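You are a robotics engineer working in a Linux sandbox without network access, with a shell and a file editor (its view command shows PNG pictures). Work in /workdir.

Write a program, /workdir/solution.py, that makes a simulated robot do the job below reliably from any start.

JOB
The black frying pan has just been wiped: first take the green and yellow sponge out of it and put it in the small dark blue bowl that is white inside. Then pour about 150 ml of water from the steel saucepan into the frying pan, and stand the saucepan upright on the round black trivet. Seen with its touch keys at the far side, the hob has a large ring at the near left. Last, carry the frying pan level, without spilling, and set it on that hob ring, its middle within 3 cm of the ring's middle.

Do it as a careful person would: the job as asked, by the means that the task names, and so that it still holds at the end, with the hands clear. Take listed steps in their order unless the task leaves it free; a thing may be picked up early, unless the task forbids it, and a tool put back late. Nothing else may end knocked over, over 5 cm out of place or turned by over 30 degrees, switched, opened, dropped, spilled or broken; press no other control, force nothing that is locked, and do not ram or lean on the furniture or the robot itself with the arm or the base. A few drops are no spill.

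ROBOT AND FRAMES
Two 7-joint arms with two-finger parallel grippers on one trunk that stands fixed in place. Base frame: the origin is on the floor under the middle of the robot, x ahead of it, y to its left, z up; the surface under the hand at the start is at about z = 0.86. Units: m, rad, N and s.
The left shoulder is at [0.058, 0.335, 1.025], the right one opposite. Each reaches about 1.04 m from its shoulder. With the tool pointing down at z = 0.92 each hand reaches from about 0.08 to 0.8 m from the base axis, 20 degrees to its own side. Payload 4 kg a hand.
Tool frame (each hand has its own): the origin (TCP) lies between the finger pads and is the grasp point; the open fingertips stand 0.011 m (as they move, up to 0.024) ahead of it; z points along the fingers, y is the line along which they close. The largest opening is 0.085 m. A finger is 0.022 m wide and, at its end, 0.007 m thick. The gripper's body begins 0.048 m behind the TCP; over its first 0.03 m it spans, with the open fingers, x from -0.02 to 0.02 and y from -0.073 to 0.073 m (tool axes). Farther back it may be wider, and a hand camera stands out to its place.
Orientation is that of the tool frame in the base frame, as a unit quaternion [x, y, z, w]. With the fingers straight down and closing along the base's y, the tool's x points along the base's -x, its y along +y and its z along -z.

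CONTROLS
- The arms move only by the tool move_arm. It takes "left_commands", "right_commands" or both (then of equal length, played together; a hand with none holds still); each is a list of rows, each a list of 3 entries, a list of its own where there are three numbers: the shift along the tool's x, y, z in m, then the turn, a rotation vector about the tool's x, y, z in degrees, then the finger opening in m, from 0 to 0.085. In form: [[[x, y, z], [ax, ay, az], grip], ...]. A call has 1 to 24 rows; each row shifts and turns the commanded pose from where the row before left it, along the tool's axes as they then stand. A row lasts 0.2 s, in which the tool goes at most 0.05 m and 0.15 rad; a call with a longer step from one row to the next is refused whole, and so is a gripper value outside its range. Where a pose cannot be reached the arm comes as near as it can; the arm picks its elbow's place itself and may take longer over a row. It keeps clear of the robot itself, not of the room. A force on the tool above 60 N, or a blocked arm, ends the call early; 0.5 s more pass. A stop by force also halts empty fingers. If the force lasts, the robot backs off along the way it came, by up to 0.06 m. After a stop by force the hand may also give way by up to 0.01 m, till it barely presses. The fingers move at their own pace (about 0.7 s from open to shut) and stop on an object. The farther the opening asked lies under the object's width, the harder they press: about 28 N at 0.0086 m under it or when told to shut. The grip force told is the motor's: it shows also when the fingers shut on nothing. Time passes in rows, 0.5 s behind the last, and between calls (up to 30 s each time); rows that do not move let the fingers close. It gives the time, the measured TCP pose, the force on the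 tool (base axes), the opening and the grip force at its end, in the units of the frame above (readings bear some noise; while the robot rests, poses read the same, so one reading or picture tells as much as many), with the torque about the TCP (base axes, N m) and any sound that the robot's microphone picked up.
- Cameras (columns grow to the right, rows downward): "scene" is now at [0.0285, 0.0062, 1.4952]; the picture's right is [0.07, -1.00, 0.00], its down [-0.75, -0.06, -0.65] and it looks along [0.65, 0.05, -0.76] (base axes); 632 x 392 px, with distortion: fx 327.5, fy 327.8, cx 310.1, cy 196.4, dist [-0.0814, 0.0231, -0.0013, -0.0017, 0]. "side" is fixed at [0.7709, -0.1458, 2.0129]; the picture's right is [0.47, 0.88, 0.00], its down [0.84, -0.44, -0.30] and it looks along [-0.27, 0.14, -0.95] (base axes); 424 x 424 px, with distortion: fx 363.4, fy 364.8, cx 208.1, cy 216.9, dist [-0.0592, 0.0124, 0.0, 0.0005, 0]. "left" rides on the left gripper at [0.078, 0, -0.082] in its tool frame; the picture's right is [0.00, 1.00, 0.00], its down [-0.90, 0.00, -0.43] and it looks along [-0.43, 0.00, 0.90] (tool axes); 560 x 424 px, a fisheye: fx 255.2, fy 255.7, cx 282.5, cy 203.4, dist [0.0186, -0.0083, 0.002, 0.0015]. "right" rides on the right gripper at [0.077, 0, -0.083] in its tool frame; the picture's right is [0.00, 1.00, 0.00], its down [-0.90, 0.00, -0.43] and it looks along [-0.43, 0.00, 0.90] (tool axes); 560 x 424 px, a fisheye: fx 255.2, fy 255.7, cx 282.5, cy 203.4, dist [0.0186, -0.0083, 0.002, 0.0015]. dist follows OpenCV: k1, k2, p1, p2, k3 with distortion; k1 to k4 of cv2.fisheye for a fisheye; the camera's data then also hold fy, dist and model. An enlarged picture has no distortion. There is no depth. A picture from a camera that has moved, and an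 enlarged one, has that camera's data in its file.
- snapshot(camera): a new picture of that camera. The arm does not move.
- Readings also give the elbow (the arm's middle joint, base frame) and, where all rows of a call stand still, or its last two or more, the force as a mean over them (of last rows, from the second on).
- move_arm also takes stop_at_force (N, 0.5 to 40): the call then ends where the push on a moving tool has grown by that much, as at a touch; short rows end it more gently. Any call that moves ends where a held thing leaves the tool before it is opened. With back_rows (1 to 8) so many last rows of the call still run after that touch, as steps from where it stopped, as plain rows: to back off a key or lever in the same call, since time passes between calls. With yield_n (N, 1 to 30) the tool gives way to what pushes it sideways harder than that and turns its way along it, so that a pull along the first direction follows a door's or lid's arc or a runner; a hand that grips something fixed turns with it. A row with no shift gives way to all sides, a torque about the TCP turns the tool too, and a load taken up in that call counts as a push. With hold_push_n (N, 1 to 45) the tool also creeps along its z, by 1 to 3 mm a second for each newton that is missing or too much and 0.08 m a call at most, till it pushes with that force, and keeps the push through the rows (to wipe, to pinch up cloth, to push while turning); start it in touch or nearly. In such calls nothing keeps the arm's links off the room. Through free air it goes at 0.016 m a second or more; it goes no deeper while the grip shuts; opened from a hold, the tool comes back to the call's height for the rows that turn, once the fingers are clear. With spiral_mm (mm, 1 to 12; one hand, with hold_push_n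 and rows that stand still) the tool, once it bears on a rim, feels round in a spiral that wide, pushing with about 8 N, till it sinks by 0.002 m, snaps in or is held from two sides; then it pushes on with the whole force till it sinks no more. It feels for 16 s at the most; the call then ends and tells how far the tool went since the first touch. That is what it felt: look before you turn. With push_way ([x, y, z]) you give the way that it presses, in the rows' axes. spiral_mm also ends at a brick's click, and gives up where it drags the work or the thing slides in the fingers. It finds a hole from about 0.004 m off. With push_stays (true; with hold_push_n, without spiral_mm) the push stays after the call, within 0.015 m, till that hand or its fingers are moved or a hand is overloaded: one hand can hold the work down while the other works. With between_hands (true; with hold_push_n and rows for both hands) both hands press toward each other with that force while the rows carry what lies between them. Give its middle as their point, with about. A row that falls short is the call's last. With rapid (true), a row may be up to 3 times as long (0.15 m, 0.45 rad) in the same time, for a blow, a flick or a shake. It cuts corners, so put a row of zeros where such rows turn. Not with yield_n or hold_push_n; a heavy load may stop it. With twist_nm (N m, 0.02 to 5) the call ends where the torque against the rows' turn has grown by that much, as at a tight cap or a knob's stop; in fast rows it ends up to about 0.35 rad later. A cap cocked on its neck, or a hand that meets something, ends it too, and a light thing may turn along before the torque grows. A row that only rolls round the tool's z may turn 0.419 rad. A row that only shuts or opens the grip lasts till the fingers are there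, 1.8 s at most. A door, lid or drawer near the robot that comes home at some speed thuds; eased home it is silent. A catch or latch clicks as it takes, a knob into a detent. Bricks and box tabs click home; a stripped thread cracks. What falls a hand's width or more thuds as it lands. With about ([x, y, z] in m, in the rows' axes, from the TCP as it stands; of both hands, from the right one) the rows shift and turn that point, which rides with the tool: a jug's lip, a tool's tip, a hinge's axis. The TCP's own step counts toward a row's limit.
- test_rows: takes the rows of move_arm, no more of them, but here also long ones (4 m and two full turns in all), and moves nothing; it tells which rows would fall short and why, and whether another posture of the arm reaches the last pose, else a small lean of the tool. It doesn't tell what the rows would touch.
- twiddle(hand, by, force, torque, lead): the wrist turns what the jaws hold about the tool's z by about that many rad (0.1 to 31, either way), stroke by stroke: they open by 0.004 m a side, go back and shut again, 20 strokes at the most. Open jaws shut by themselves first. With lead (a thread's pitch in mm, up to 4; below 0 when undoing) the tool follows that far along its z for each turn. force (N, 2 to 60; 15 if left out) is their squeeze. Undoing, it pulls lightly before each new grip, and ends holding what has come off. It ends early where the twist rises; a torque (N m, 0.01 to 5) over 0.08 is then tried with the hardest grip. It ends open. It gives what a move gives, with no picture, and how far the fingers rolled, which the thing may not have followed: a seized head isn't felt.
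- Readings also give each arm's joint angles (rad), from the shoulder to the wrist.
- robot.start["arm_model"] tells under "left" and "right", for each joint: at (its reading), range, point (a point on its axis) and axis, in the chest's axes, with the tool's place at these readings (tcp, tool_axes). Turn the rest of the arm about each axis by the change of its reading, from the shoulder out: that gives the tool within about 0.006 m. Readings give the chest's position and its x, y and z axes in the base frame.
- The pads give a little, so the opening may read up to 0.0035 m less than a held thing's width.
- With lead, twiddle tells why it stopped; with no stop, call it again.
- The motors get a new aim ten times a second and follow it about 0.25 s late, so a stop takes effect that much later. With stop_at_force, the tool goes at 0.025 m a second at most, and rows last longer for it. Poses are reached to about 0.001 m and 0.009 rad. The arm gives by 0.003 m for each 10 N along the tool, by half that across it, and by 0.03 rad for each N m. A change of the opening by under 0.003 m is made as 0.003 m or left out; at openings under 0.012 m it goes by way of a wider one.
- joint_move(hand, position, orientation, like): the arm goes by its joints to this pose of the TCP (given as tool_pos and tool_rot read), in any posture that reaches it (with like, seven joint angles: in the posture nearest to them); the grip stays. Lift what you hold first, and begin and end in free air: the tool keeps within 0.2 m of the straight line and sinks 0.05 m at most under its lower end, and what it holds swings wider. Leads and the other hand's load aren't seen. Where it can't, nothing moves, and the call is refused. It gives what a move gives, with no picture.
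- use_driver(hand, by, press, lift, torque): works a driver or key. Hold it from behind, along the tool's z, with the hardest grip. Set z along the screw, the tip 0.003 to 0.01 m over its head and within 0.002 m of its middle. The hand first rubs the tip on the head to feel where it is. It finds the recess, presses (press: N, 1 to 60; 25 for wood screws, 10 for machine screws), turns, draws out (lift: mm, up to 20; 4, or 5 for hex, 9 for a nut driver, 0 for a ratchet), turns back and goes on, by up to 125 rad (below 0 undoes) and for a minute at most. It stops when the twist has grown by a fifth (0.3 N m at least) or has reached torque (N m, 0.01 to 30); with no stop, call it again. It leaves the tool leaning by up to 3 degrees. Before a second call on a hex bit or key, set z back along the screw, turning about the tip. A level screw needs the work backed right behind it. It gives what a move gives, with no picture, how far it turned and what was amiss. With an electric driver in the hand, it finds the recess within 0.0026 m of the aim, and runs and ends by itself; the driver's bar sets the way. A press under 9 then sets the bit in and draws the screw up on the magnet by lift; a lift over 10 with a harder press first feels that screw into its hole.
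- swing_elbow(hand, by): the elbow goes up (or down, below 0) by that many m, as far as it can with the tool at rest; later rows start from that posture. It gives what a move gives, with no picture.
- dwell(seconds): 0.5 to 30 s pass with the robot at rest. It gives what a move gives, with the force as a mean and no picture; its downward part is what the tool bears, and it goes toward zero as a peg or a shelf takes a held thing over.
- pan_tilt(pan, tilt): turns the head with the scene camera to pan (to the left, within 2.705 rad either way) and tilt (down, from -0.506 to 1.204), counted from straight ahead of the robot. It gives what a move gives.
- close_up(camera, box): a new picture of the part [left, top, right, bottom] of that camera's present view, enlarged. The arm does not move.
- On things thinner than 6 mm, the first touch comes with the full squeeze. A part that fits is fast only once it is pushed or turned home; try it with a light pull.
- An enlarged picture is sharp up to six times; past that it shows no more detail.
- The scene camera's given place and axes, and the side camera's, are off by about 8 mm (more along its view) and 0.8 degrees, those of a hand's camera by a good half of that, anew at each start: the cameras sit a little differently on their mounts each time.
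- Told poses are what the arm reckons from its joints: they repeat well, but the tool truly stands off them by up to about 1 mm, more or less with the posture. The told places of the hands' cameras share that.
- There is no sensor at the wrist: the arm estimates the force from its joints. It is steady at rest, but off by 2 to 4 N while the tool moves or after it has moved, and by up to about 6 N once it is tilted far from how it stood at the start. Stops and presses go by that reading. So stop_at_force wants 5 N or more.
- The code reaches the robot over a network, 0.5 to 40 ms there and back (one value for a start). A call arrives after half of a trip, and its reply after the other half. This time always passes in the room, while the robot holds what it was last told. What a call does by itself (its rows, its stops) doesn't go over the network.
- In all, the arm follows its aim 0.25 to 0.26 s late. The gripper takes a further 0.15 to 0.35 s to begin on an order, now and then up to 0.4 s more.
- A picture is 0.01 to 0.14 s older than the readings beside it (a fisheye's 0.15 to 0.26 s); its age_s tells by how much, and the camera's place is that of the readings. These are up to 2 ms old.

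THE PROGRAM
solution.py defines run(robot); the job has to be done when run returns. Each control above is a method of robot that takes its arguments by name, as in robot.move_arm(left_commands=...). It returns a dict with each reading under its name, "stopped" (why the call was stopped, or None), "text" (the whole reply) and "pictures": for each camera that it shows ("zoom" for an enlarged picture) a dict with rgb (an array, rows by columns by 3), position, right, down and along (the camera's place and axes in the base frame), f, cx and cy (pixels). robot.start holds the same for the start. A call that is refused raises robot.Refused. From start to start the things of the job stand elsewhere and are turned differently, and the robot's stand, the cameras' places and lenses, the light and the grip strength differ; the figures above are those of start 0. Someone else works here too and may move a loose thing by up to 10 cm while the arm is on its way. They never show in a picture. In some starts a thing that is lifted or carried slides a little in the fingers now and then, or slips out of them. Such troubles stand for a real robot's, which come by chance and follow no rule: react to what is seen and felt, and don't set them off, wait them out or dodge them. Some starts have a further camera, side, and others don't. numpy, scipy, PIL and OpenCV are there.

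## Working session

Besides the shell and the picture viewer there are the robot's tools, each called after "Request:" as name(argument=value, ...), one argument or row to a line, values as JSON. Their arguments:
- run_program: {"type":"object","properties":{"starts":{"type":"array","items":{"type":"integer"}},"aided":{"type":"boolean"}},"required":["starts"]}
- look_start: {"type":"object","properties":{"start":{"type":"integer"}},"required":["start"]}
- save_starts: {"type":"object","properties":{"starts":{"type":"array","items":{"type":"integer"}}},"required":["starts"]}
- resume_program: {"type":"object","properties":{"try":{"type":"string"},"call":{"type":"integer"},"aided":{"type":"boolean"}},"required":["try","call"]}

Start 0 reads:
time_s: 0.0
left_tool_pos: [0.4081, 0.2127, 1.1622]
left_tool_rot: [0.0, 1.0, 0.0, 0.001]
left_wrist_force: [0.0, 0.0, 0.0]
left_moment: [0.0, 0.0, 0.0]
left_width: 0.0852
left_grasp_force: 0.1
left_joint angles: [-0.44, 0.241, -1.014, 1.325, 0.206, 1.684, 2.604]
left_elbow: [0.143, 0.378, 1.4349]
right_tool_pos: [0.342, -0.1574, 1.1911]
right_tool_rot: [0.0, 1.0, -0.001, 0.0]
right_wrist_force: [0.0, 0.0, 0.0]
right_moment: [0.0, 0.0, 0.0]
right_width: 0.0852
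right_grasp_force: 0.0
right_joint angles: [0.506, 0.052, -0.044, 1.342, 0.003, 1.749, 2.594]
right_elbow: [0.0812, -0.3241, 1.445]
chest position: [0.0, -0.0001, 1.0249]
chest axes: [[1.0, 0.0, 0.0], [0.0, 1.0, 0.0], [0.0, 0.0, 1.0]]
head pan, tilt: [0.073, 0.857]
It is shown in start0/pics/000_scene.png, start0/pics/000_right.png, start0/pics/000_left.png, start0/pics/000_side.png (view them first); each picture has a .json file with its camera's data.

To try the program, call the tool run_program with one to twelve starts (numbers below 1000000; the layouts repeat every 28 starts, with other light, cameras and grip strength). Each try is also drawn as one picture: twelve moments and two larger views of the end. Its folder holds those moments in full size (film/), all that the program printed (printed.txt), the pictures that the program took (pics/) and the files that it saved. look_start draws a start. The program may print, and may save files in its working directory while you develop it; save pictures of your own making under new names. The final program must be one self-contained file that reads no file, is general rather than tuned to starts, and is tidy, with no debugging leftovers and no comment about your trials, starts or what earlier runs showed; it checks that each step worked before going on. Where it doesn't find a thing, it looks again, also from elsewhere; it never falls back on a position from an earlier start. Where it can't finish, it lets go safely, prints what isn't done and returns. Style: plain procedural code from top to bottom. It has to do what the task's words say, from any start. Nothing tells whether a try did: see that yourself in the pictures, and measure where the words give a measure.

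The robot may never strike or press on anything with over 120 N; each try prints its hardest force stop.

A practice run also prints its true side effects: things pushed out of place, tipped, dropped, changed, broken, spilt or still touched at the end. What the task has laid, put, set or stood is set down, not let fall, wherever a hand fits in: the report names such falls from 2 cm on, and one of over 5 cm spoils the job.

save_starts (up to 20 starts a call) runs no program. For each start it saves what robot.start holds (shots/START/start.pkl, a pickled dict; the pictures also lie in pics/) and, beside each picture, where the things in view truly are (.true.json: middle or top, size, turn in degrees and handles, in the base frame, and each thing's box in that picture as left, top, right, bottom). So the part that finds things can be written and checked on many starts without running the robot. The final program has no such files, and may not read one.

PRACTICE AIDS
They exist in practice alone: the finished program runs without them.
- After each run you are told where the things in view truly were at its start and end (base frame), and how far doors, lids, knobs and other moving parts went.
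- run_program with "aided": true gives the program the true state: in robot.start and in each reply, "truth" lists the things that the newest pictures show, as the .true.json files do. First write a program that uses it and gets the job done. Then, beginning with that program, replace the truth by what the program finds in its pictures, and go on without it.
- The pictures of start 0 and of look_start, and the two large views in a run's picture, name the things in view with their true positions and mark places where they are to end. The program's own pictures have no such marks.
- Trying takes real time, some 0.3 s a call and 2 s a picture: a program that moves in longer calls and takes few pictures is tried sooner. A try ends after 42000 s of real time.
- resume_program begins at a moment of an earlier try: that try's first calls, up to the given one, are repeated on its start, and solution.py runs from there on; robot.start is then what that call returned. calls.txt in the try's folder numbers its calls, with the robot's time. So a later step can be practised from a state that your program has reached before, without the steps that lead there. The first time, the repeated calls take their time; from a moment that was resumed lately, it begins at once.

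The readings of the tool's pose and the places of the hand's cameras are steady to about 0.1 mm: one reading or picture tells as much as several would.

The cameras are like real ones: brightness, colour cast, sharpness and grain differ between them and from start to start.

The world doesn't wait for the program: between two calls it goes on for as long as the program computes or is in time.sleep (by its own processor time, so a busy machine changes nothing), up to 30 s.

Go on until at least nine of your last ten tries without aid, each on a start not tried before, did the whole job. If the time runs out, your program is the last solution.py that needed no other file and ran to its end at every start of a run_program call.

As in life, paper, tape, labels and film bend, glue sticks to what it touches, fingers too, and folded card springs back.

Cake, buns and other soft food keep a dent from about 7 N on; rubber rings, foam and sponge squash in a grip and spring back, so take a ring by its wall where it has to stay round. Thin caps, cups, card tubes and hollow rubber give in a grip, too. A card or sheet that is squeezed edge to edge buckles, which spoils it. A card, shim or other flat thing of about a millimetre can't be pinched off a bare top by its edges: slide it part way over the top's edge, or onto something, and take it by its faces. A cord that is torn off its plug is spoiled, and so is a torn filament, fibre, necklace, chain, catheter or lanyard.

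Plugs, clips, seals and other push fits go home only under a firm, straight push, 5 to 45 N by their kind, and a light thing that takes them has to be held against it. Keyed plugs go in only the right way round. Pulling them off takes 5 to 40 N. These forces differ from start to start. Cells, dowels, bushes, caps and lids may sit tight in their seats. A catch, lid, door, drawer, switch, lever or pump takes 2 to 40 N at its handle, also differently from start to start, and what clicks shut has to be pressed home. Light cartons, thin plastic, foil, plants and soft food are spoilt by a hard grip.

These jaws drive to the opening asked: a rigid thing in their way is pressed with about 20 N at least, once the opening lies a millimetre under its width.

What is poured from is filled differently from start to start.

```bash
cd /workdir; ls -laR . | head -60; cat start0/pics/*.json | head -100; nproc; python3 -V
```

```text
.:
total 16
drwxr-xr-x  4 agent agent 4096 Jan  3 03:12 .
drwxr-xr-x 22 root  root  4096 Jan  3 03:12 ..
drwxr-xr-x  2 agent agent 4096 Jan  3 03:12 pics
drwxr-xr-x  3 agent agent 4096 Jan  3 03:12 start0

./pics:
total 8
drwxr-xr-x 2 agent agent 4096 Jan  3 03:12 .
drwxr-xr-x 4 agent agent 4096 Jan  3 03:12 ..

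./start0:
total 12
drwxr-xr-x 3 agent agent 4096 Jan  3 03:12 .
drwxr-xr-x 4 agent agent 4096 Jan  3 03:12 ..
drwxr-xr-x 2 agent agent 4096 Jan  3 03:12 pics

./start0/pics:
total 1372
drwxr-xr-x 2 agent agent   4096 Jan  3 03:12 .
drwxr-xr-x 3 agent agent   4096 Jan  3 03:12 ..
-rw-r--r-- 1 agent agent    269 Jan  1  1970 000_left.json
-rw-r--r-- 1 agent agent 344515 Jan  1  1970 000_left.png
-rw-r--r-- 1 agent agent    271 Jan  1  1970 000_right.json
-rw-r--r-- 1 agent agent 301539 Jan  1  1970 000_right.png
-rw-r--r-- 1 agent agent    277 Jan  1  1970 000_scene.json
-rw-r--r-- 1 agent agent 420653 Jan  1  1970 000_scene.png
-rw-r--r-- 1 agent agent    272 Jan  1  1970 000_side.json
-rw-r--r-- 1 agent agent 305896 Jan  1  1970 000_side.png
{"position": [0.3288, 0.212, 1.2425], "right": [-0.0012, 1.0, -0.0018], "down": [0.9023, 0.0018, 0.4311], "along": [0.4311, -0.0012, -0.9023], "f": 255.2, "cx": 282.5, "cy": 203.4, "fy": 255.7, "dist": [0.0186, -0.0083, 0.002, 0.0015], "model": "fisheye", "age_s": 0.2}{"position": [0.2648, -0.1569, 1.2735], "right": [-0.0003, 1.0, -0.0021], "down": [0.903, 0.0012, 0.4296], "along": [0.4296, -0.0018, -0.903], "f": 255.2, "cx": 282.5, "cy": 203.4, "fy": 255.7, "dist": [0.0186, -0.0083, 0.002, 0.0015], "model": "fisheye", "age_s": 0.241}{"position": [0.0285, 0.0062, 1.4952], "right": [0.0735, -0.9973, 0.0], "down": [-0.7538, -0.0556, -0.6547], "along": [0.6529, 0.0481, -0.7559], "f": 327.5, "cx": 310.1, "cy": 196.4, "fy": 327.8, "dist": [-0.0814, 0.0231, -0.0013, -0.0017, 0], "model": "radial", "age_s": 0.02}{"position": [0.7709, -0.1458, 2.0129], "right": [0.4663, 0.8846, 0.0], "down": [0.8432, -0.4444, -0.3025], "along": [-0.2676, 0.141, -0.9532], "f": 363.4, "cx": 208.1, "cy": 216.9, "fy": 364.8, "dist": [-0.0592, 0.0124, 0.0, 0.0005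, 0], "model": "radial", "age_s": 0.077}2
Python 3.13.15
```

View /workdir/start0/pics/000_scene.png

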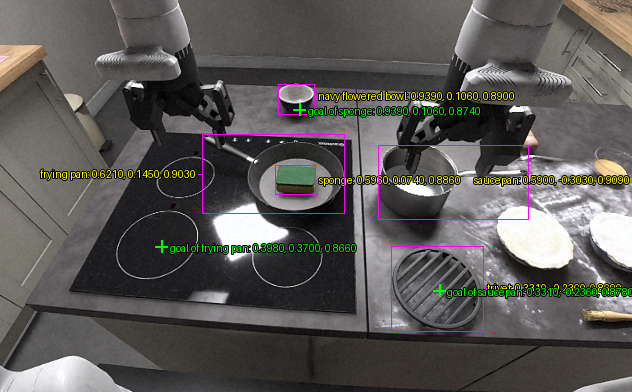

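View /workdir/start0/pics/000_side.png

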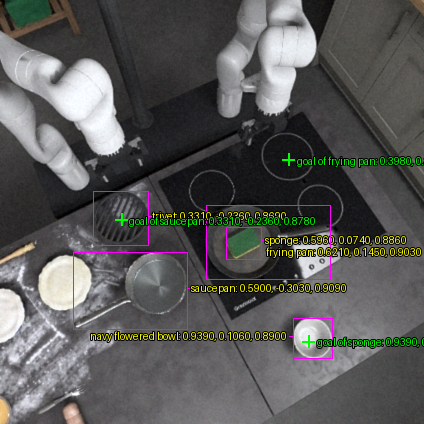

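View /workdir/start0/pics/000_left.png

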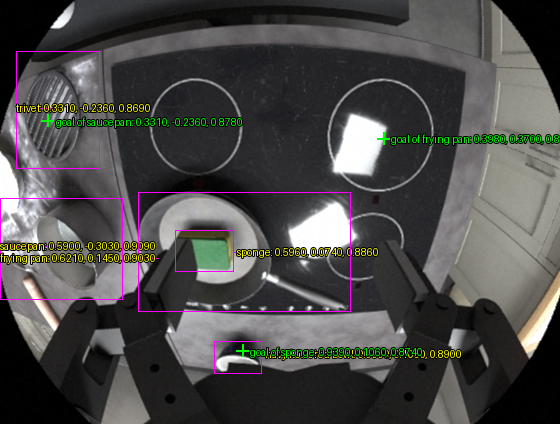

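View /workdir/start0/pics/000_right.png

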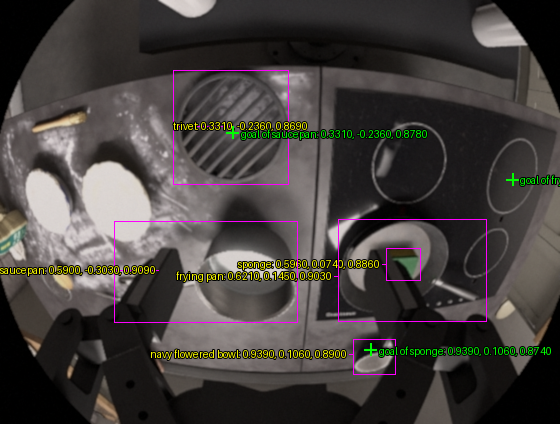

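Request:
save_starts(
  starts=[0,1,2,3,4,5,6,7,8,9,10,11,12,13,14,15,16,17,18,19],
)

```text
shots/0: start.pkl, pics/000_scene.true.json, pics/000_right.true.json, pics/000_left.true.json, pics/000_side.true.json
shots/1: start.pkl, pics/000_scene.true.json, pics/000_right.true.json, pics/000_left.true.json, pics/000_side.true.json
shots/2: start.pkl, pics/000_scene.true.json, pics/000_right.true.json, pics/000_left.true.json, pics/000_side.true.json
shots/3: start.pkl, pics/000_scene.true.json, pics/000_right.true.json, pics/000_left.true.json, pics/000_side.true.json
shots/4: start.pkl, pics/000_scene.true.json, pics/000_right.true.json, pics/000_left.true.json, pics/000_side.true.json
shots/5: start.pkl, pics/000_scene.true.json, pics/000_right.true.json, pics/000_left.true.json, pics/000_side.true.json
shots/6: start.pkl, pics/000_scene.true.json, pics/000_right.true.json, pics/000_left.true.json, pics/000_side.true.json
shots/7: start.pkl, pics/000_scene.true.json, pics/000_right.true.json, pics/000_left.true.json, pics/000_side.true.json
shots/8: start.pkl, pics/000_scene.true.json, pics/000_right.true.json, pics/000_left.true.json, pics/000_side.true.json
shots/9: start.pkl, pics/000_scene.true.json, pics/000_right.true.json, pics/000_left.true.json, pics/000_side.true.json
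shots/10: start.pkl, pics/000_scene.true.json, pics/000_right.true.json, pics/000_left.true.json, pics/000_side.true.json
shots/11: start.pkl, pics/000_scene.true.json, pics/000_right.true.json, pics/000_left.true.json, pics/000_side.true.json
shots/12: start.pkl, pics/000_scene.true.json, pics/000_right.true.json, pics/000_left.true.json, pics/000_side.true.json
shots/13: start.pkl, pics/000_scene.true.json, pics/000_right.true.json, pics/000_left.true.json, pics/000_side.true.json
shots/14: start.pkl, pics/000_scene.true.json, pics/000_right.true.json, pics/000_left.true.json, pics/000_side.true.json
shots/15: start.pkl, pics/000_scene.true.json, pics/000_right.true.json, pics/000_left.true.json, pics/000_side.true.json
shots/16: start.pkl, pics/000_scene.true.json, pics/000_right.true.json, pics/000_left.true.json, pics/000_side.true.json
shots/17: start.pkl, pics/000_scene.true.json, pics/000_right.true.json, pics/000_left.true.json, pics/000_side.true.json
shots/18: start.pkl, pics/000_scene.true.json, pics/000_right.true.json, pics/000_left.true.json, pics/000_side.true.json
shots/19: start.pkl, pics/000_scene.true.json, pics/000_right.true.json, pics/000_left.true.json, pics/000_side.true.json
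```

```bash
cd /workdir; ls shots/0 shots/0/pics; cat shots/0/pics/000_scene.true.json; echo; cat shots/0/pics/000_side.true.json; echo; python3 -c "
import pickle
s=pickle.load(open('shots/0/start.pkl','rb'))
for k,v in s.items():
    if k=='pictures':
        for c,p in v.items(): print(c,{a:(b.shape if hasattr(b,'shape') else b) for a,b in p.items()})
    else: print(k,repr(v))
"; pip list 2>/dev/null
```

```text
shots/0:
pics
start.pkl

shots/0/pics:
000_left.json
000_left.png
000_left.true.json
000_right.json
000_right.png
000_right.true.json
000_scene.json
000_scene.png
000_scene.true.json
000_side.json
000_side.png
000_side.true.json
{"time_s": 0.0, "things": [{"name": "sponge", "centre": [0.596, 0.074, 0.886], "corners": [[0.566, 0.119, 0.873], [0.566, 0.03, 0.873], [0.626, 0.03, 0.873], [0.626, 0.119, 0.899]], "top_z": 0.902, "box": [275, 165, 315, 194]}, {"name": "navy flowered bowl", "centre": [0.939, 0.106, 0.89], "size": [0.112, 0.109, 0.061], "yaw": 13.0, "tilt": 0, "foot_top_z": [0.86, 0.921], "box": [278, 84, 314, 114]}, {"name": "saucepan", "centre": [0.59, -0.303, 0.909], "size": [0.344, 0.178, 0.097], "yaw": -90.0, "tilt": 0, "foot_top_z": [0.86, 0.957], "handles": [[0.59, -0.413, 0.945]], "box": [378, 145, 528, 219]}, {"name": "frying pan", "centre": [0.621, 0.145, 0.903], "size": [0.387, 0.238, 0.073], "yaw": 70.0, "tilt": 0, "foot_top_z": [0.866, 0.939], "handles": [[0.668, 0.272, 0.92]], "box": [202, 134, 344, 213]}, {"name": "trivet", "top": [0.331, -0.236, 0.878], "size": [0.122, 0.122], "yaw": -46.0}, {"name": "hob back right ring", "top": [0.398, 0.37, 0.866], "size": [0.144, 0.144], "yaw": 90.0}, {"name": "trivet", "centre": [0.331, -0.236, 0.869], "size": [0.18, 0.18, 0.018], "yaw": -46.0, "tilt": 0, "foot_top_z": [0.86, 0.878], "box": [391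, 246, 483, 331]}]}
{"time_s": 0.0, "things": [{"name": "sponge", "centre": [0.596, 0.074, 0.886], "corners": [[0.566, 0.119, 0.873], [0.566, 0.03, 0.873], [0.626, 0.03, 0.873], [0.626, 0.119, 0.899]], "top_z": 0.902, "box": [226, 227, 261, 259]}, {"name": "navy flowered bowl", "centre": [0.939, 0.106, 0.89], "size": [0.112, 0.109, 0.061], "yaw": 13.0, "tilt": 0, "foot_top_z": [0.86, 0.921], "box": [293, 318, 332, 358]}, {"name": "saucepan", "centre": [0.59, -0.303, 0.909], "size": [0.344, 0.178, 0.097], "yaw": -90.0, "tilt": 0, "foot_top_z": [0.86, 0.957], "handles": [[0.59, -0.413, 0.945]], "box": [73, 252, 187, 329]}, {"name": "frying pan", "centre": [0.621, 0.145, 0.903], "size": [0.387, 0.238, 0.073], "yaw": 70.0, "tilt": 0, "foot_top_z": [0.866, 0.939], "handles": [[0.668, 0.272, 0.92]], "box": [206, 205, 330, 279]}, {"name": "trivet", "top": [0.331, -0.236, 0.878], "size": [0.122, 0.122], "yaw": -46.0}, {"name": "hob back right ring", "top": [0.398, 0.37, 0.866], "size": [0.144, 0.144], "yaw": 90.0}, {"name": "trivet", "centre": [0.331, -0.236, 0.869], "size": [0.18, 0.18, 0.018], "yaw": -46.0, "tilt": 0, "foot_top_z": [0.86, 0.878], "box": [93, 191, 148, 245]}]}
stopped None
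text 'time_s: 0.0\nleft_tool_pos: [0.4081, 0.2127, 1.1622]\nleft_tool_rot: [0.0, 1.0, 0.0, 0.001]\nleft_wrist_force: [0.0, 0.0, 0.0]\nleft_moment: [0.0, 0.0, 0.0]\nleft_width: 0.0852\nleft_grasp_force: 0.1\nleft_joint angles: [-0.44, 0.241, -1.014, 1.325, 0.206, 1.684, 2.604]\nleft_elbow: [0.143, 0.378, 1.4349]\nright_tool_pos: [0.342, -0.1574, 1.1911]\nright_tool_rot: [0.0, 1.0, -0.001, 0.0]\nright_wrist_force: [0.0, 0.0, 0.0]\nright_moment: [0.0, 0.0, 0.0]\nright_width: 0.0852\nright_grasp_force: 0.0\nright_joint angles: [0.506, 0.052, -0.044, 1.342, 0.003, 1.749, 2.594]\nright_elbow: [0.0812, -0.3241, 1.445]\nchest position: [0.0, -0.0001, 1.0249]\nchest axes: [[1.0, 0.0, 0.0], [0.0, 1.0, 0.0], [0.0, 0.0, 1.0]]\nhead pan, tilt: [0.073, 0.857]'
time_s 0.0
left_tool_pos [0.4081, 0.2127, 1.1622]
left_tool_rot [0.0, 1.0, 0.0, 0.001]
left_wrist_force [0.0, 0.0, 0.0]
left_moment [0.0, 0.0, 0.0]
left_width 0.0852
left_grasp_force 0.1
left_joint angles [-0.44, 0.241, -1.014, 1.325, 0.206, 1.684, 2.604]
left_elbow [0.143, 0.378, 1.4349]
right_tool_pos [0.342, -0.1574, 1.1911]
right_tool_rot [0.0, 1.0, -0.001, 0.0]
right_wrist_force [0.0, 0.0, 0.0]
right_moment [0.0, 0.0, 0.0]
right_width 0.0852
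right_grasp_force 0.0
right_joint angles [0.506, 0.052, -0.044, 1.342, 0.003, 1.749, 2.594]
right_elbow [0.0812, -0.3241, 1.445]
chest position [0.0, -0.0001, 1.0249]
chest axes [[1.0, 0.0, 0.0], [0.0, 1.0, 0.0], [0.0, 0.0, 1.0]]
head pan, tilt [0.073, 0.857]
scene {'position': (3,), 'right': (3,), 'down': (3,), 'along': (3,), 'f': 327.5, 'cx': 310.1, 'cy': 196.4, 'fy': 327.8, 'dist': (5,), 'model': 'radial', 'age_s': 0.02, 'rgb': (392, 632, 3)}
right {'position': (3,), 'right': (3,), 'down': (3,), 'along': (3,), 'f': 255.2, 'cx': 282.5, 'cy': 203.4, 'fy': 255.7, 'dist': (4,), 'model': 'fisheye', 'age_s': 0.241, 'rgb': (424, 560, 3)}
left {'position': (3,), 'right': (3,), 'down': (3,), 'along': (3,), 'f': 255.2, 'cx': 282.5, 'cy': 203.4, 'fy': 255.7, 'dist': (4,), 'model': 'fisheye', 'age_s': 0.2, 'rgb': (424, 560, 3)}
side {'position': (3,), 'right': (3,), 'down': (3,), 'along': (3,), 'f': 363.4, 'cx': 208.1, 'cy': 216.9, 'fy': 364.8, 'dist': (5,), 'model': 'radial', 'age_s': 0.077, 'rgb': (424, 424, 3)}
arm_model {'left': {'at': [-0.44017, 0.24155, -1.01369, 1.32453, 0.20595, 1.68354, 2.60455], 'range': [[-3.05433, 3.05433], [-2.19911, 2.19911], [-3.05433, 3.05433], [0.03491, 2.53073], [-3.05433, 3.05433], [-2.04204, 2.04204], [-3.05433, 3.05433]], 'point': [[0.06, 0.33, -0.1284], [0.0577, 0.3349, 0.0], [0.1005, 0.3621, 0.2043], [0.1427, 0.3782, 0.4098], [0.3174, 0.2671, 0.4349], [0.4078, 0.2132, 0.447], [0.4079, 0.2129, 0.2795]], 'axis': [[0.0, 0.0, -1.0], [-0.4261, 0.9047, 0.0], [0.2164, 0.1019, 0.971], [0.5203, 0.8295, -0.2031], [0.8539, -0.5077, 0.1141], [0.511, 0.8596, 0.0001], [0.0014, -0.0007, -1.0]], 'slides': [False, False, False, False, False, False, False], 'tcp': [0.4081, 0.2128, 0.1375], 'tool_axes': [[-1.0, -0.0007, -0.0014], [-0.0007, 1.0, -0.0007], [0.0014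, -0.0007, -1.0]]}, 'right': {'at': [0.50545, 0.05184, -0.04381, 1.34163, 0.00297, 1.74882, 2.59269], 'range': [[-3.05433, 3.05433], [-2.19911, 2.19911], [-3.05433, 3.05433], [0.03491, 2.53073], [-3.05433, 3.05433], [-2.04204, 2.04204], [-3.05433, 3.05433]], 'point': [[0.06, -0.33, -0.1284], [0.0626, -0.3347, 0.0], [0.0752, -0.335, 0.2101], [0.0815, -0.3243, 0.4202], [0.2532, -0.2118, 0.457], [0.342, -0.1573, 0.4757], [0.3419, -0.1573, 0.3082]], 'axis': [[0.0, 0.0, 1.0], [-0.4842, 0.8749, 0.0], [-0.0454, -0.0251, -0.9987], [-0.5221, 0.8529, 0.0023], [-0.8397, -0.5135, -0.1765], [-0.5216, 0.8532, -0.0007], [0.0002, 0.0009, 1.0]], 'slides': [False, False, False, False, False, False, False], 'tcp': [0.3419, -0.1574, 0.1662], 'tool_axes': [[-1.0, 0.0001, 0.0002], [0.0001, 1.0, -0.0009], [-0.0002, -0.0009, -1.0]]}}
```

Request:
save_starts(
  starts=[20,21,22,23,24,25,26,27,28,29,30,31,32,33,34,35,36,37,38,39],
)

```text
shots/20: start.pkl, pics/000_scene.true.json, pics/000_right.true.json, pics/000_left.true.json, pics/000_side.true.json
shots/21: start.pkl, pics/000_scene.true.json, pics/000_right.true.json, pics/000_left.true.json, pics/000_side.true.json
shots/22: start.pkl, pics/000_scene.true.json, pics/000_right.true.json, pics/000_left.true.json, pics/000_side.true.json
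shots/23: start.pkl, pics/000_scene.true.json, pics/000_right.true.json, pics/000_left.true.json, pics/000_side.true.json
shots/24: start.pkl, pics/000_scene.true.json, pics/000_right.true.json, pics/000_left.true.json, pics/000_side.true.json
shots/25: start.pkl, pics/000_scene.true.json, pics/000_right.true.json, pics/000_left.true.json, pics/000_side.true.json
shots/26: start.pkl, pics/000_scene.true.json, pics/000_right.true.json, pics/000_left.true.json, pics/000_side.true.json
shots/27: start.pkl, pics/000_scene.true.json, pics/000_right.true.json, pics/000_left.true.json, pics/000_side.true.json
shots/28: start.pkl, pics/000_scene.true.json, pics/000_right.true.json, pics/000_left.true.json, pics/000_side.true.json
shots/29: start.pkl, pics/000_scene.true.json, pics/000_right.true.json, pics/000_left.true.json, pics/000_side.true.json
shots/30: start.pkl, pics/000_scene.true.json, pics/000_right.true.json, pics/000_left.true.json, pics/000_side.true.json
shots/31: start.pkl, pics/000_scene.true.json, pics/000_right.true.json, pics/000_left.true.json, pics/000_side.true.json
shots/32: start.pkl, pics/000_scene.true.json, pics/000_right.true.json, pics/000_left.true.json, pics/000_side.true.json
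shots/33: start.pkl, pics/000_scene.true.json, pics/000_right.true.json, pics/000_left.true.json, pics/000_side.true.json
shots/34: start.pkl, pics/000_scene.true.json, pics/000_right.true.json, pics/000_left.true.json, pics/000_side.true.json
shots/35: start.pkl, pics/000_scene.true.json, pics/000_right.true.json, pics/000_left.true.json, pics/000_side.true.json
shots/36: start.pkl, pics/000_scene.true.json, pics/000_right.true.json, pics/000_left.true.json, pics/000_side.true.json
shots/37: start.pkl, pics/000_scene.true.json, pics/000_right.true.json, pics/000_left.true.json, pics/000_side.true.json
shots/38: start.pkl, pics/000_scene.true.json, pics/000_right.true.json, pics/000_left.true.json, pics/000_side.true.json
shots/39: start.pkl, pics/000_scene.true.json, pics/000_right.true.json, pics/000_left.true.json, pics/000_side.true.json
```

```bash
cd /workdir; mkdir -p dev; cat > dev/overview.py <<'E'
import pickle, json, glob, numpy as np, cv2, os
from PIL import Image
for s in range(40):
    if not os.path.exists(f'shots/{s}'): continue
    st=pickle.load(open(f'shots/{s}/start.pkl','rb'))
    T={}
    for f in glob.glob(f'shots/{s}/pics/*.true.json'):
        for t in json.load(open(f))['things']:
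            T[t['name']+('_top' if 'top' in t else '')]=t
    print(s,list(st['pictures']),st['left_tool_pos'],st['right_tool_pos'],st['head pan, tilt'],st['chest position'])
    for k,t in sorted(T.items()):
        print('    ',k,{a:b for a,b in t.items() if a not in('name','box','corners')})
for g in range(0,40,6):
    ims=[pickle.load(open(f'shots/{s}/start.pkl','rb'))['pictures']['scene']['rgb'].copy() for s in range(g,min(g+6,40)) if os.path.exists(f'shots/{s}')]
    for i,im in enumerate(ims): cv2.putText(im,str(g+i),(5,25),0,0.9,(255,255,0),2)
    while len(ims)<6: ims.append(np.zeros_like(ims[0]))
    Image.fromarray(np.vstack([np.hstack(ims[i:i+2]) for i in (0,2,4)])).save(f'dev/ov{g}.png')
E
python3 dev/overview.py > dev/overview.txt; head -120 dev/overview.txt
```

```text
0 ['scene', 'right', 'left', 'side'] [0.4081, 0.2127, 1.1622] [0.342, -0.1574, 1.1911] [0.073, 0.857] [0.0, -0.0001, 1.0249]
     frying pan {'centre': [0.621, 0.145, 0.903], 'size': [0.387, 0.238, 0.073], 'yaw': 70.0, 'tilt': 0, 'foot_top_z': [0.866, 0.939], 'handles': [[0.668, 0.272, 0.92]]}
     hob back right ring_top {'top': [0.398, 0.37, 0.866], 'size': [0.144, 0.144], 'yaw': 90.0}
     navy flowered bowl {'centre': [0.939, 0.106, 0.89], 'size': [0.112, 0.109, 0.061], 'yaw': 13.0, 'tilt': 0, 'foot_top_z': [0.86, 0.921]}
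     saucepan {'centre': [0.59, -0.303, 0.909], 'size': [0.344, 0.178, 0.097], 'yaw': -90.0, 'tilt': 0, 'foot_top_z': [0.86, 0.957], 'handles': [[0.59, -0.413, 0.945]]}
     sponge {'centre': [0.596, 0.074, 0.886], 'top_z': 0.902}
     trivet {'centre': [0.331, -0.236, 0.869], 'size': [0.18, 0.18, 0.018], 'yaw': -46.0, 'tilt': 0, 'foot_top_z': [0.86, 0.878]}
     trivet_top {'top': [0.331, -0.236, 0.878], 'size': [0.122, 0.122], 'yaw': -46.0}
1 ['scene', 'right', 'left', 'side'] [0.4235, 0.1801, 1.1183] [0.3562, -0.1211, 1.1636] [0.101, 0.916] [-0.0001, 0.0, 1.0248]
     frying pan {'centre': [0.621, 0.145, 0.903], 'size': [0.387, 0.238, 0.073], 'yaw': 70.0, 'tilt': 0, 'foot_top_z': [0.866, 0.939], 'handles': [[0.668, 0.272, 0.92]]}
     hob back right ring_top {'top': [0.398, 0.37, 0.866], 'size': [0.144, 0.144], 'yaw': 90.0}
     hob minus key {'centre': [0.764, 0.132, 0.866], 'handles': [[0.764, 0.132, 0.868]], 'moves': 'slides', 'axis': [0.0, 0.0, -1.0], 'now': -0.0, 'shut_open': [0.0, 0.002]}
     hob one zone key {'centre': [0.764, 0.232, 0.866], 'handles': [[0.764, 0.232, 0.868]], 'moves': 'slides', 'axis': [0.0, 0.0, -1.0], 'now': -0.0, 'shut_open': [0.0, 0.002]}
     hob plus key {'centre': [0.764, 0.172, 0.866], 'handles': [[0.764, 0.172, 0.868]], 'moves': 'slides', 'axis': [0.0, 0.0, -1.0], 'now': -0.0, 'shut_open': [0.0, 0.002]}
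     hob two zone key {'centre': [0.764, 0.272, 0.866], 'handles': [[0.764, 0.272, 0.868]], 'moves': 'slides', 'axis': [0.0, 0.0, -1.0], 'now': -0.0, 'shut_open': [0.0, 0.002]}
     navy flowered bowl {'centre': [0.952, -0.038, 0.89], 'size': [0.112, 0.109, 0.061], 'yaw': -144.0, 'tilt': 0, 'foot_top_z': [0.86, 0.921]}
     saucepan {'centre': [0.77, -0.329, 0.909], 'size': [0.344, 0.178, 0.097], 'yaw': 18.0, 'tilt': 0, 'foot_top_z': [0.86, 0.957], 'handles': [[0.874, -0.295, 0.945]]}
     sponge {'centre': [0.596, 0.074, 0.886], 'top_z': 0.902}
     trivet {'centre': [0.326, -0.199, 0.869], 'size': [0.18, 0.18, 0.018], 'yaw': 13.0, 'tilt': 0, 'foot_top_z': [0.86, 0.878]}
     trivet_top {'top': [0.326, -0.199, 0.878], 'size': [0.122, 0.122], 'yaw': 13.0}
2 ['scene', 'right', 'left', 'side'] [0.3545, 0.1244, 1.1786] [0.3272, -0.1857, 1.206] [-0.079, 0.819] [-0.0001, -0.0, 1.0246]
     frying pan {'centre': [0.621, 0.095, 0.903], 'size': [0.387, 0.238, 0.073], 'yaw': 70.0, 'tilt': 0, 'foot_top_z': [0.866, 0.939], 'handles': [[0.667, 0.222, 0.92]]}
     hob back right ring_top {'top': [0.398, 0.32, 0.866], 'size': [0.144, 0.144], 'yaw': 90.0}
     navy flowered bowl {'centre': [0.891, -0.307, 0.89], 'size': [0.112, 0.109, 0.061], 'yaw': 50.0, 'tilt': 0, 'foot_top_z': [0.86, 0.921]}
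     saucepan {'centre': [0.59, -0.353, 0.909], 'size': [0.344, 0.178, 0.097], 'yaw': -90.0, 'tilt': 0, 'foot_top_z': [0.86, 0.957], 'handles': [[0.59, -0.462, 0.945]]}
     sponge {'centre': [0.596, 0.025, 0.886], 'top_z': 0.902}
     trivet {'centre': [0.358, -0.259, 0.869], 'size': [0.18, 0.18, 0.018], 'yaw': -98.0, 'tilt': 0, 'foot_top_z': [0.86, 0.878]}
     trivet_top {'top': [0.358, -0.259, 0.878], 'size': [0.122, 0.122], 'yaw': -98.0}
3 ['scene', 'right', 'left', 'side'] [0.449, 0.1014, 1.1187] [0.3856, -0.2503, 1.1512] [-0.044, 0.937] [0.0, 0.0002, 1.0248]
     frying pan {'centre': [0.571, 0.045, 0.903], 'size': [0.387, 0.238, 0.073], 'yaw': 70.0, 'tilt': 0, 'foot_top_z': [0.866, 0.939], 'handles': [[0.618, 0.172, 0.92]]}
     hob back right ring_top {'top': [0.348, 0.27, 0.866], 'size': [0.144, 0.144], 'yaw': 90.0}
     hob four zone key {'centre': [0.714, 0.252, 0.866], 'handles': [[0.714, 0.252, 0.868]], 'moves': 'slides', 'axis': [0.0, 0.0, -1.0], 'now': -0.0, 'shut_open': [0.0, 0.002]}
     hob minus key {'centre': [0.714, 0.032, 0.866], 'handles': [[0.714, 0.032, 0.868]], 'moves': 'slides', 'axis': [0.0, 0.0, -1.0], 'now': -0.0, 'shut_open': [0.0, 0.002]}
     hob one zone key {'centre': [0.714, 0.132, 0.866], 'handles': [[0.714, 0.132, 0.868]], 'moves': 'slides', 'axis': [0.0, 0.0, -1.0], 'now': -0.0, 'shut_open': [0.0, 0.002]}
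     hob plus key {'centre': [0.714, 0.072, 0.866], 'handles': [[0.714, 0.072, 0.868]], 'moves': 'slides', 'axis': [0.0, 0.0, -1.0], 'now': -0.0, 'shut_open': [0.0, 0.002]}
     hob power key {'centre': [0.714, -0.008, 0.866], 'handles': [[0.714, -0.008, 0.868]], 'moves': 'slides', 'axis': [0.0, 0.0, -1.0], 'now': -0.0, 'shut_open': [0.0, 0.002]}
     hob three zone key {'centre': [0.714, 0.212, 0.866], 'handles': [[0.714, 0.212, 0.868]], 'moves': 'slides', 'axis': [0.0, 0.0, -1.0], 'now': -0.0, 'shut_open': [0.0, 0.002]}
     hob two zone key {'centre': [0.714, 0.172, 0.866], 'handles': [[0.714, 0.172, 0.868]], 'moves': 'slides', 'axis': [0.0, 0.0, -1.0], 'now': -0.0, 'shut_open': [0.0, 0.002]}
     meat pie {'centre': [0.398, -0.572, 0.881], 'size': [0.165, 0.165, 0.043], 'yaw': 90.0, 'tilt': 0, 'foot_top_z': [0.86, 0.903]}
     navy flowered bowl {'centre': [0.918, -0.06, 0.89], 'size': [0.112, 0.109, 0.061], 'yaw': -78.0, 'tilt': 0, 'foot_top_z': [0.86, 0.921]}
     saucepan {'centre': [0.646, -0.369, 0.909], 'size': [0.344, 0.178, 0.097], 'yaw': -173.0, 'tilt': 0, 'foot_top_z': [0.86, 0.957], 'handles': [[0.538, -0.381, 0.945]]}
     sponge {'centre': [0.546, -0.026, 0.886], 'top_z': 0.902}
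     trivet {'centre': [0.266, -0.255, 0.869], 'size': [0.18, 0.18, 0.018], 'yaw': -86.0, 'tilt': 0, 'foot_top_z': [0.86, 0.878]}
     trivet_top {'top': [0.266, -0.255, 0.878], 'size': [0.122, 0.122], 'yaw': -86.0}
4 ['scene', 'right', 'left', 'side'] [0.3719, 0.0575, 1.1938] [0.3533, -0.2945, 1.1544] [-0.044, 0.949] [0.0001, -0.0, 1.0248]
     frying pan {'centre': [0.571, 0.045, 0.903], 'size': [0.387, 0.238, 0.073], 'yaw': 70.0, 'tilt': 0, 'foot_top_z': [0.866, 0.939], 'handles': [[0.617, 0.172, 0.92]]}
     hob back right ring_top {'top': [0.348, 0.27, 0.866], 'size': [0.144, 0.144], 'yaw': 90.0}
     meat pie {'centre': [0.398, -0.572, 0.881], 'size': [0.165, 0.165, 0.043], 'yaw': 90.0, 'tilt': 0, 'foot_top_z': [0.86, 0.903]}
     navy flowered bowl {'centre': [0.797, -0.381, 0.89], 'size': [0.112, 0.109, 0.061], 'yaw': -135.0, 'tilt': 0, 'foot_top_z': [0.86, 0.921]}
     saucepan {'centre': [0.54, -0.403, 0.909], 'size': [0.344, 0.178, 0.097], 'yaw': -90.0, 'tilt': 0, 'foot_top_z': [0.86, 0.957], 'handles': [[0.54, -0.512, 0.945]]}
     sponge {'centre': [0.546, -0.025, 0.886], 'top_z': 0.902}
     trivet {'centre': [0.254, -0.3, 0.869], 'size': [0.18, 0.18, 0.018], 'yaw': 177.0, 'tilt': 0, 'foot_top_z': [0.86, 0.878]}
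     trivet_top {'top': [0.254, -0.3, 0.878], 'size': [0.122, 0.122], 'yaw': 177.0}
5 ['scene', 'right', 'left', 'side'] [0.449, 0.0993, 1.1182] [0.3576, -0.2896, 1.1818] [-0.141, 0.911] [-0.0, -0.0001, 1.0248]
     frying pan {'centre': [0.571, 0.045, 0.903], 'size': [0.387, 0.238, 0.073], 'yaw': 70.0, 'tilt': 0, 'foot_top_z': [0.866, 0.939], 'handles': [[0.617, 0.172, 0.92]]}
     hob back right ring_top {'top': [0.348, 0.27, 0.866], 'size': [0.144, 0.144], 'yaw': 90.0}
     hob four zone key {'centre': [0.714, 0.252, 0.866], 'handles': [[0.714, 0.252, 0.868]], 'moves': 'slides', 'axis': [0.0, 0.0, -1.0], 'now': -0.0, 'shut_open': [0.0, 0.002]}
     hob minus key {'centre': [0.714, 0.032, 0.866], 'handles': [[0.714, 0.032, 0.868]], 'moves': 'slides', 'axis': [0.0, 0.0, -1.0], 'now': -0.0, 'shut_open': [0.0, 0.002]}
     hob one zone key {'centre': [0.714, 0.132, 0.866], 'handles': [[0.714, 0.132, 0.868]], 'moves': 'slides', 'axis': [0.0, 0.0, -1.0], 'now': -0.0, 'shut_open': [0.0, 0.002]}
     hob plus key {'centre': [0.714, 0.072, 0.866], 'handles': [[0.714, 0.072, 0.868]], 'moves': 'slides', 'axis': [0.0, 0.0, -1.0], 'now': -0.0, 'shut_open': [0.0, 0.002]}
     hob power key {'centre': [0.714, -0.008, 0.866], 'handles': [[0.714, -0.008, 0.868]], 'moves': 'slides', 'axis': [0.0, 0.0, -1.0], 'now': -0.0, 'shut_open': [0.0, 0.002]}
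     hob three zone key {'centre': [0.714, 0.212, 0.866], 'handles': [[0.714, 0.212, 0.868]], 'moves': 'slides', 'axis': [0.0, 0.0, -1.0], 'now': -0.0, 'shut_open': [0.0, 0.002]}
     hob two zone key {'centre': [0.714, 0.172, 0.866], 'handles': [[0.714, 0.172, 0.868]], 'moves': 'slides', 'axis': [0.0, 0.0, -1.0], 'now': -0.0, 'shut_open': [0.0, 0.002]}
     meat pie {'centre': [0.398, -0.572, 0.881], 'size': [0.165, 0.165, 0.043], 'yaw': 90.0, 'tilt': 0, 'foot_top_z': [0.86, 0.903]}
     navy flowered bowl {'centre': [0.811, -0.447, 0.89], 'size': [0.112, 0.109, 0.061], 'yaw': -56.0, 'tilt': 0, 'foot_top_z': [0.86, 0.921]}
     saucepan {'centre': [0.54, -0.403, 0.909], 'size': [0.344, 0.178, 0.097], 'yaw': -90.0, 'tilt': 0, 'foot_top_z': [0.86, 0.957], 'handles': [[0.54, -0.512, 0.945]]}
     sponge {'centre': [0.546, -0.025, 0.886], 'top_z': 0.902}
     trivet {'centre': [0.308, -0.346, 0.869], 'size': [0.18, 0.18, 0.018], 'yaw': -46.0, 'tilt': 0, 'foot_top_z': [0.86, 0.878]}
     trivet_top {'top': [0.308, -0.346, 0.878], 'size': [0.122, 0.122], 'yaw': -46.0}
6 ['scene', 'right', 'left', 'side'] [0.3601, 0.1096, 1.2022] [0.4255, -0.1743, 1.1187] [0.003, 0.812] [-0.0, -0.0002, 1.0249]
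     frying pan {'centre': [0.621, 0.145, 0.903], 'size': [0.387, 0.238, 0.073], 'yaw': 70.0, 'tilt': 0, 'foot_top_z': [0.866, 0.939], 'handles': [[0.668, 0.272, 0.92]]}
     hob back right ring_top {'top': [0.398, 0.37, 0.866], 'size': [0.144, 0.144], 'yaw': 90.0}
     meat pie {'centre': [0.448, -0.472, 0.881], 'size': [0.165, 0.165, 0.043], 'yaw': 90.0, 'tilt': 0, 'foot_top_z': [0.86, 0.903]}
     navy flowered bowl {'centre': [0.982, -0.171, 0.89], 'size': [0.112, 0.109, 0.061], 'yaw': 135.0, 'tilt': 0, 'foot_top_z': [0.86, 0.921]}
     saucepan {'centre': [0.59, -0.303, 0.909], 'size': [0.344, 0.178, 0.097], 'yaw': -90.0, 'tilt': 0, 'foot_top_z': [0.86, 0.957], 'handles': [[0.59, -0.413, 0.945]]}
     sponge {'centre': [0.596, 0.074, 0.886], 'top_z': 0.902}
     trivet {'centre': [0.374, -0.263, 0.869], 'size': [0.18, 0.18, 0.018], 'yaw': 78.0, 'tilt': 0, 'foot_top_z': [0.86, 0.878]}
     trivet_top {'top': [0.374, -0.263, 0.878], 'size': [0.122, 0.122], 'yaw': 78.0}
7 ['scene', 'right', 'left', 'side'] [0.4427, 0.1198, 1.1187] [0.316, -0.2049, 1.231] [-0.017, 0.801] [-0.0001, -0.0001, 1.0247]
     frying pan {'centre': [0.671, 0.095, 0.903], 'size': [0.387, 0.238, 0.073], 'yaw': 70.0, 'tilt': 0, 'foot_top_z': [0.866, 0.939], 'handles': [[0.717, 0.222, 0.92]]}
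     hob back right ring_top {'top': [0.448, 0.32, 0.866], 'size': [0.144, 0.144], 'yaw': 90.0}
     hob minus key {'centre': [0.814, 0.082, 0.866], 'handles': [[0.814, 0.082, 0.868]], 'moves': 'slides', 'axis': [0.0, 0.0, -1.0], 'now': -0.0, 'shut_open': [0.0, 0.002]}
     hob plus key {'centre': [0.814, 0.122, 0.866], 'handles': [[0.814, 0.122, 0.868]], 'moves': 'slides', 'axis': [0.0, 0.0, -1.0], 'now': -0.0, 'shut_open': [0.0, 0.002]}
     navy flowered bowl {'centre': [0.963, -0.33, 0.89], 'size': [0.112, 0.109, 0.061], 'yaw': 71.0, 'tilt': 0, 'foot_top_z': [0.86, 0.921]}
     saucepan {'centre': [0.64, -0.353, 0.909], 'size': [0.344, 0.178, 0.097], 'yaw': -90.0, 'tilt': 0, 'foot_top_z': [0.86, 0.957], 'handles': [[0.64, -0.462, 0.945]]}
     sponge {'centre': [0.646, 0.025, 0.886], 'top_z': 0.902}
     trivet {'centre': [0.423, -0.274, 0.869], 'size': [0.18, 0.18, 0.018], 'yaw': 8.0, 'tilt': 0, 'foot_top_z': [0.86, 0.878]}
     trivet_top {'top': [0.423, -0.274, 0.878], 'size': [0.122, 0.122], 'yaw': 8.0}
8 ['scene', 'right', 'left', 'side'] [0.3691, 0.0702, 1.194] [0.3878, -0.2471, 1.1559] [-0.304, 0.956] [0.0, 0.0001, 1.0247]
     frying pan {'centre': [0.571, 0.045, 0.903], 'size': [0.387, 0.238, 0.073], 'yaw': 70.0, 'tilt': 0, 'foot_top_z': [0.866, 0.939], 'handles': [[0.618, 0.172, 0.92]]}
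     hob back right ring_top {'top': [0.348, 0.27, 0.866], 'size': [0.144, 0.144], 'yaw': 90.0}
     meat pie {'centre': [0.398, -0.572, 0.881], 'size': [0.165, 0.165, 0.043], 'yaw': 90.0, 'tilt': 0, 'foot_top_z': [0.86, 0.903]}
     navy flowered bowl {'centre': [0.931, -0.039, 0.89], 'size': [0.112, 0.109, 0.061], 'yaw': -8.0, 'tilt': 0, 'foot_top_z': [0.86, 0.921]}
     saucepan {'centre': [0.54, -0.403, 0.909], 'size': [0.344, 0.178, 0.097], 'yaw': -90.0, 'tilt': 0, 'foot_top_z': [0.86, 0.957], 'handles': [[0.54, -0.513, 0.945]]}
     sponge {'centre': [0.546, -0.026, 0.886], 'top_z': 0.902}
     trivet {'centre': [0.265, -0.284, 0.869], 'size': [0.18, 0.18, 0.018], 'yaw': -174.0, 'tilt': 0, 'foot_top_z': [0.86, 0.878]}
     trivet_top {'top': [0.265, -0.284, 0.878], 'size': [0.122, 0.122], 'yaw': -174.0}
9 ['scene', 'right', 'left', 'side'] [0.444, 0.1179, 1.1181] [0.3484, -0.1416, 1.2049] [-0.208, 0.784] [-0.0001, -0.0, 1.0248]
     frying pan {'centre': [0.621, 0.095, 0.903], 'size': [0.387, 0.238, 0.073], 'yaw': 70.0, 'tilt': 0, 'foot_top_z': [0.866, 0.939], 'handles': [[0.667, 0.222, 0.92]]}
     hob back right ring_top {'top': [0.398, 0.32, 0.866], 'size': [0.144, 0.144], 'yaw': 90.0}
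     hob four zone key {'centre': [0.764, 0.302, 0.866], 'handles': [[0.764, 0.302, 0.868]], 'moves': 'slides', 'axis': [0.0, 0.0, -1.0], 'now': -0.0, 'shut_open': [0.0, 0.002]}
     hob minus key {'centre': [0.764, 0.082, 0.866], 'handles': [[0.764, 0.082, 0.868]], 'moves': 'slides', 'axis': [0.0, 0.0, -1.0], 'now': -0.0, 'shut_open': [0.0, 0.002]}
     hob one zone key {'centre': [0.764, 0.182, 0.866], 'handles': [[0.764, 0.182, 0.868]], 'moves': 'slides', 'axis': [0.0, 0.0, -1.0], 'now': -0.0, 'shut_open': [0.0, 0.002]}
     hob plus key {'centre': [0.764, 0.122, 0.866], 'handles': [[0.764, 0.122, 0.868]], 'moves': 'slides', 'axis': [0.0, 0.0, -1.0], 'now': -0.0, 'shut_open': [0.0, 0.002]}
     hob power key {'centre': [0.764, 0.042, 0.866], 'handles': [[0.764, 0.042, 0.868]], 'moves': 'slides', 'axis': [0.0, 0.0, -1.0], 'now': -0.0, 'shut_open': [0.0, 0.002]}
     hob three zone key {'centre': [0.764, 0.262, 0.866], 'handles': [[0.764, 0.262, 0.868]], 'moves': 'slides', 'axis': [0.0, 0.0, -1.0], 'now': -0.0, 'shut_open': [0.0, 0.002]}
     hob two zone key {'centre': [0.764, 0.222, 0.866], 'handles': [[0.764, 0.222, 0.868]], 'moves': 'slides', 'axis': [0.0, 0.0, -1.0], 'now': -0.0, 'shut_open': [0.0, 0.002]}
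     navy flowered bowl {'centre': [0.915, -0.185, 0.89], 'size': [0.112, 0.109, 0.061], 'yaw': -113.0, 'tilt': 0, 'foot_top_z': [0.86, 0.921]}
     saucepan {'centre': [0.59, -0.353, 0.909], 'size': [0.344, 0.178, 0.097], 'yaw': -90.0, 'tilt': 0, 'foot_top_z': [0.86, 0.957], 'handles': [[0.59, -0.462, 0.945]]}
     sponge {'centre': [0.596, 0.025, 0.886], 'top_z': 0.902}
     trivet {'centre': [0.317, -0.241, 0.869], 'size': [0.18, 0.18, 0.018], 'yaw': 167.0, 'tilt': 0, 'foot_top_z': [0.86, 0.878]}
     trivet_top {'top': [0.317, -0.241, 0.878], 'size': [0.122, 0.122], 'yaw': 167.0}
10 ['scene', 'right', 'left', 'side'] [0.341, 0.5392, 1.1399] [0.3354, -0.1692, 1.209] [0.058, 0.787] [0.0002, 0.0001, 1.0247]
     frying pan {'centre': [0.671, 0.095, 0.903], 'size': [0.387, 0.238, 0.073], 'yaw': 70.0, 'tilt': 0, 'foot_top_z': [0.866, 0.939], 'handles': [[0.718, 0.222, 0.92]]}
     hob back right ring_top {'top': [0.448, 0.32, 0.866], 'size': [0.144, 0.144], 'yaw': 90.0}
     navy flowered bowl {'centre': [0.959, -0.259, 0.89], 'size': [0.112, 0.109, 0.061], 'yaw': 19.0, 'tilt': 0, 'foot_top_z': [0.86, 0.921]}
     saucepan {'centre': [0.727, -0.349, 0.909], 'size': [0.344, 0.178, 0.097], 'yaw': 83.0, 'tilt': 0, 'foot_top_z': [0.86, 0.957], 'handles': [[0.74, -0.241, 0.945]]}
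     sponge {'centre': [0.646, 0.024, 0.886], 'top_z': 0.902}
     trivet {'centre': [0.392, -0.259, 0.869], 'size': [0.18, 0.18, 0.018], 'yaw': 77.0, 'tilt': 0, 'foot_top_z': [0.86, 0.878]}
     trivet_top {'top': [0.392, -0.259, 0.878], 'size': [0.122, 0.122], 'yaw': 77.0}
```

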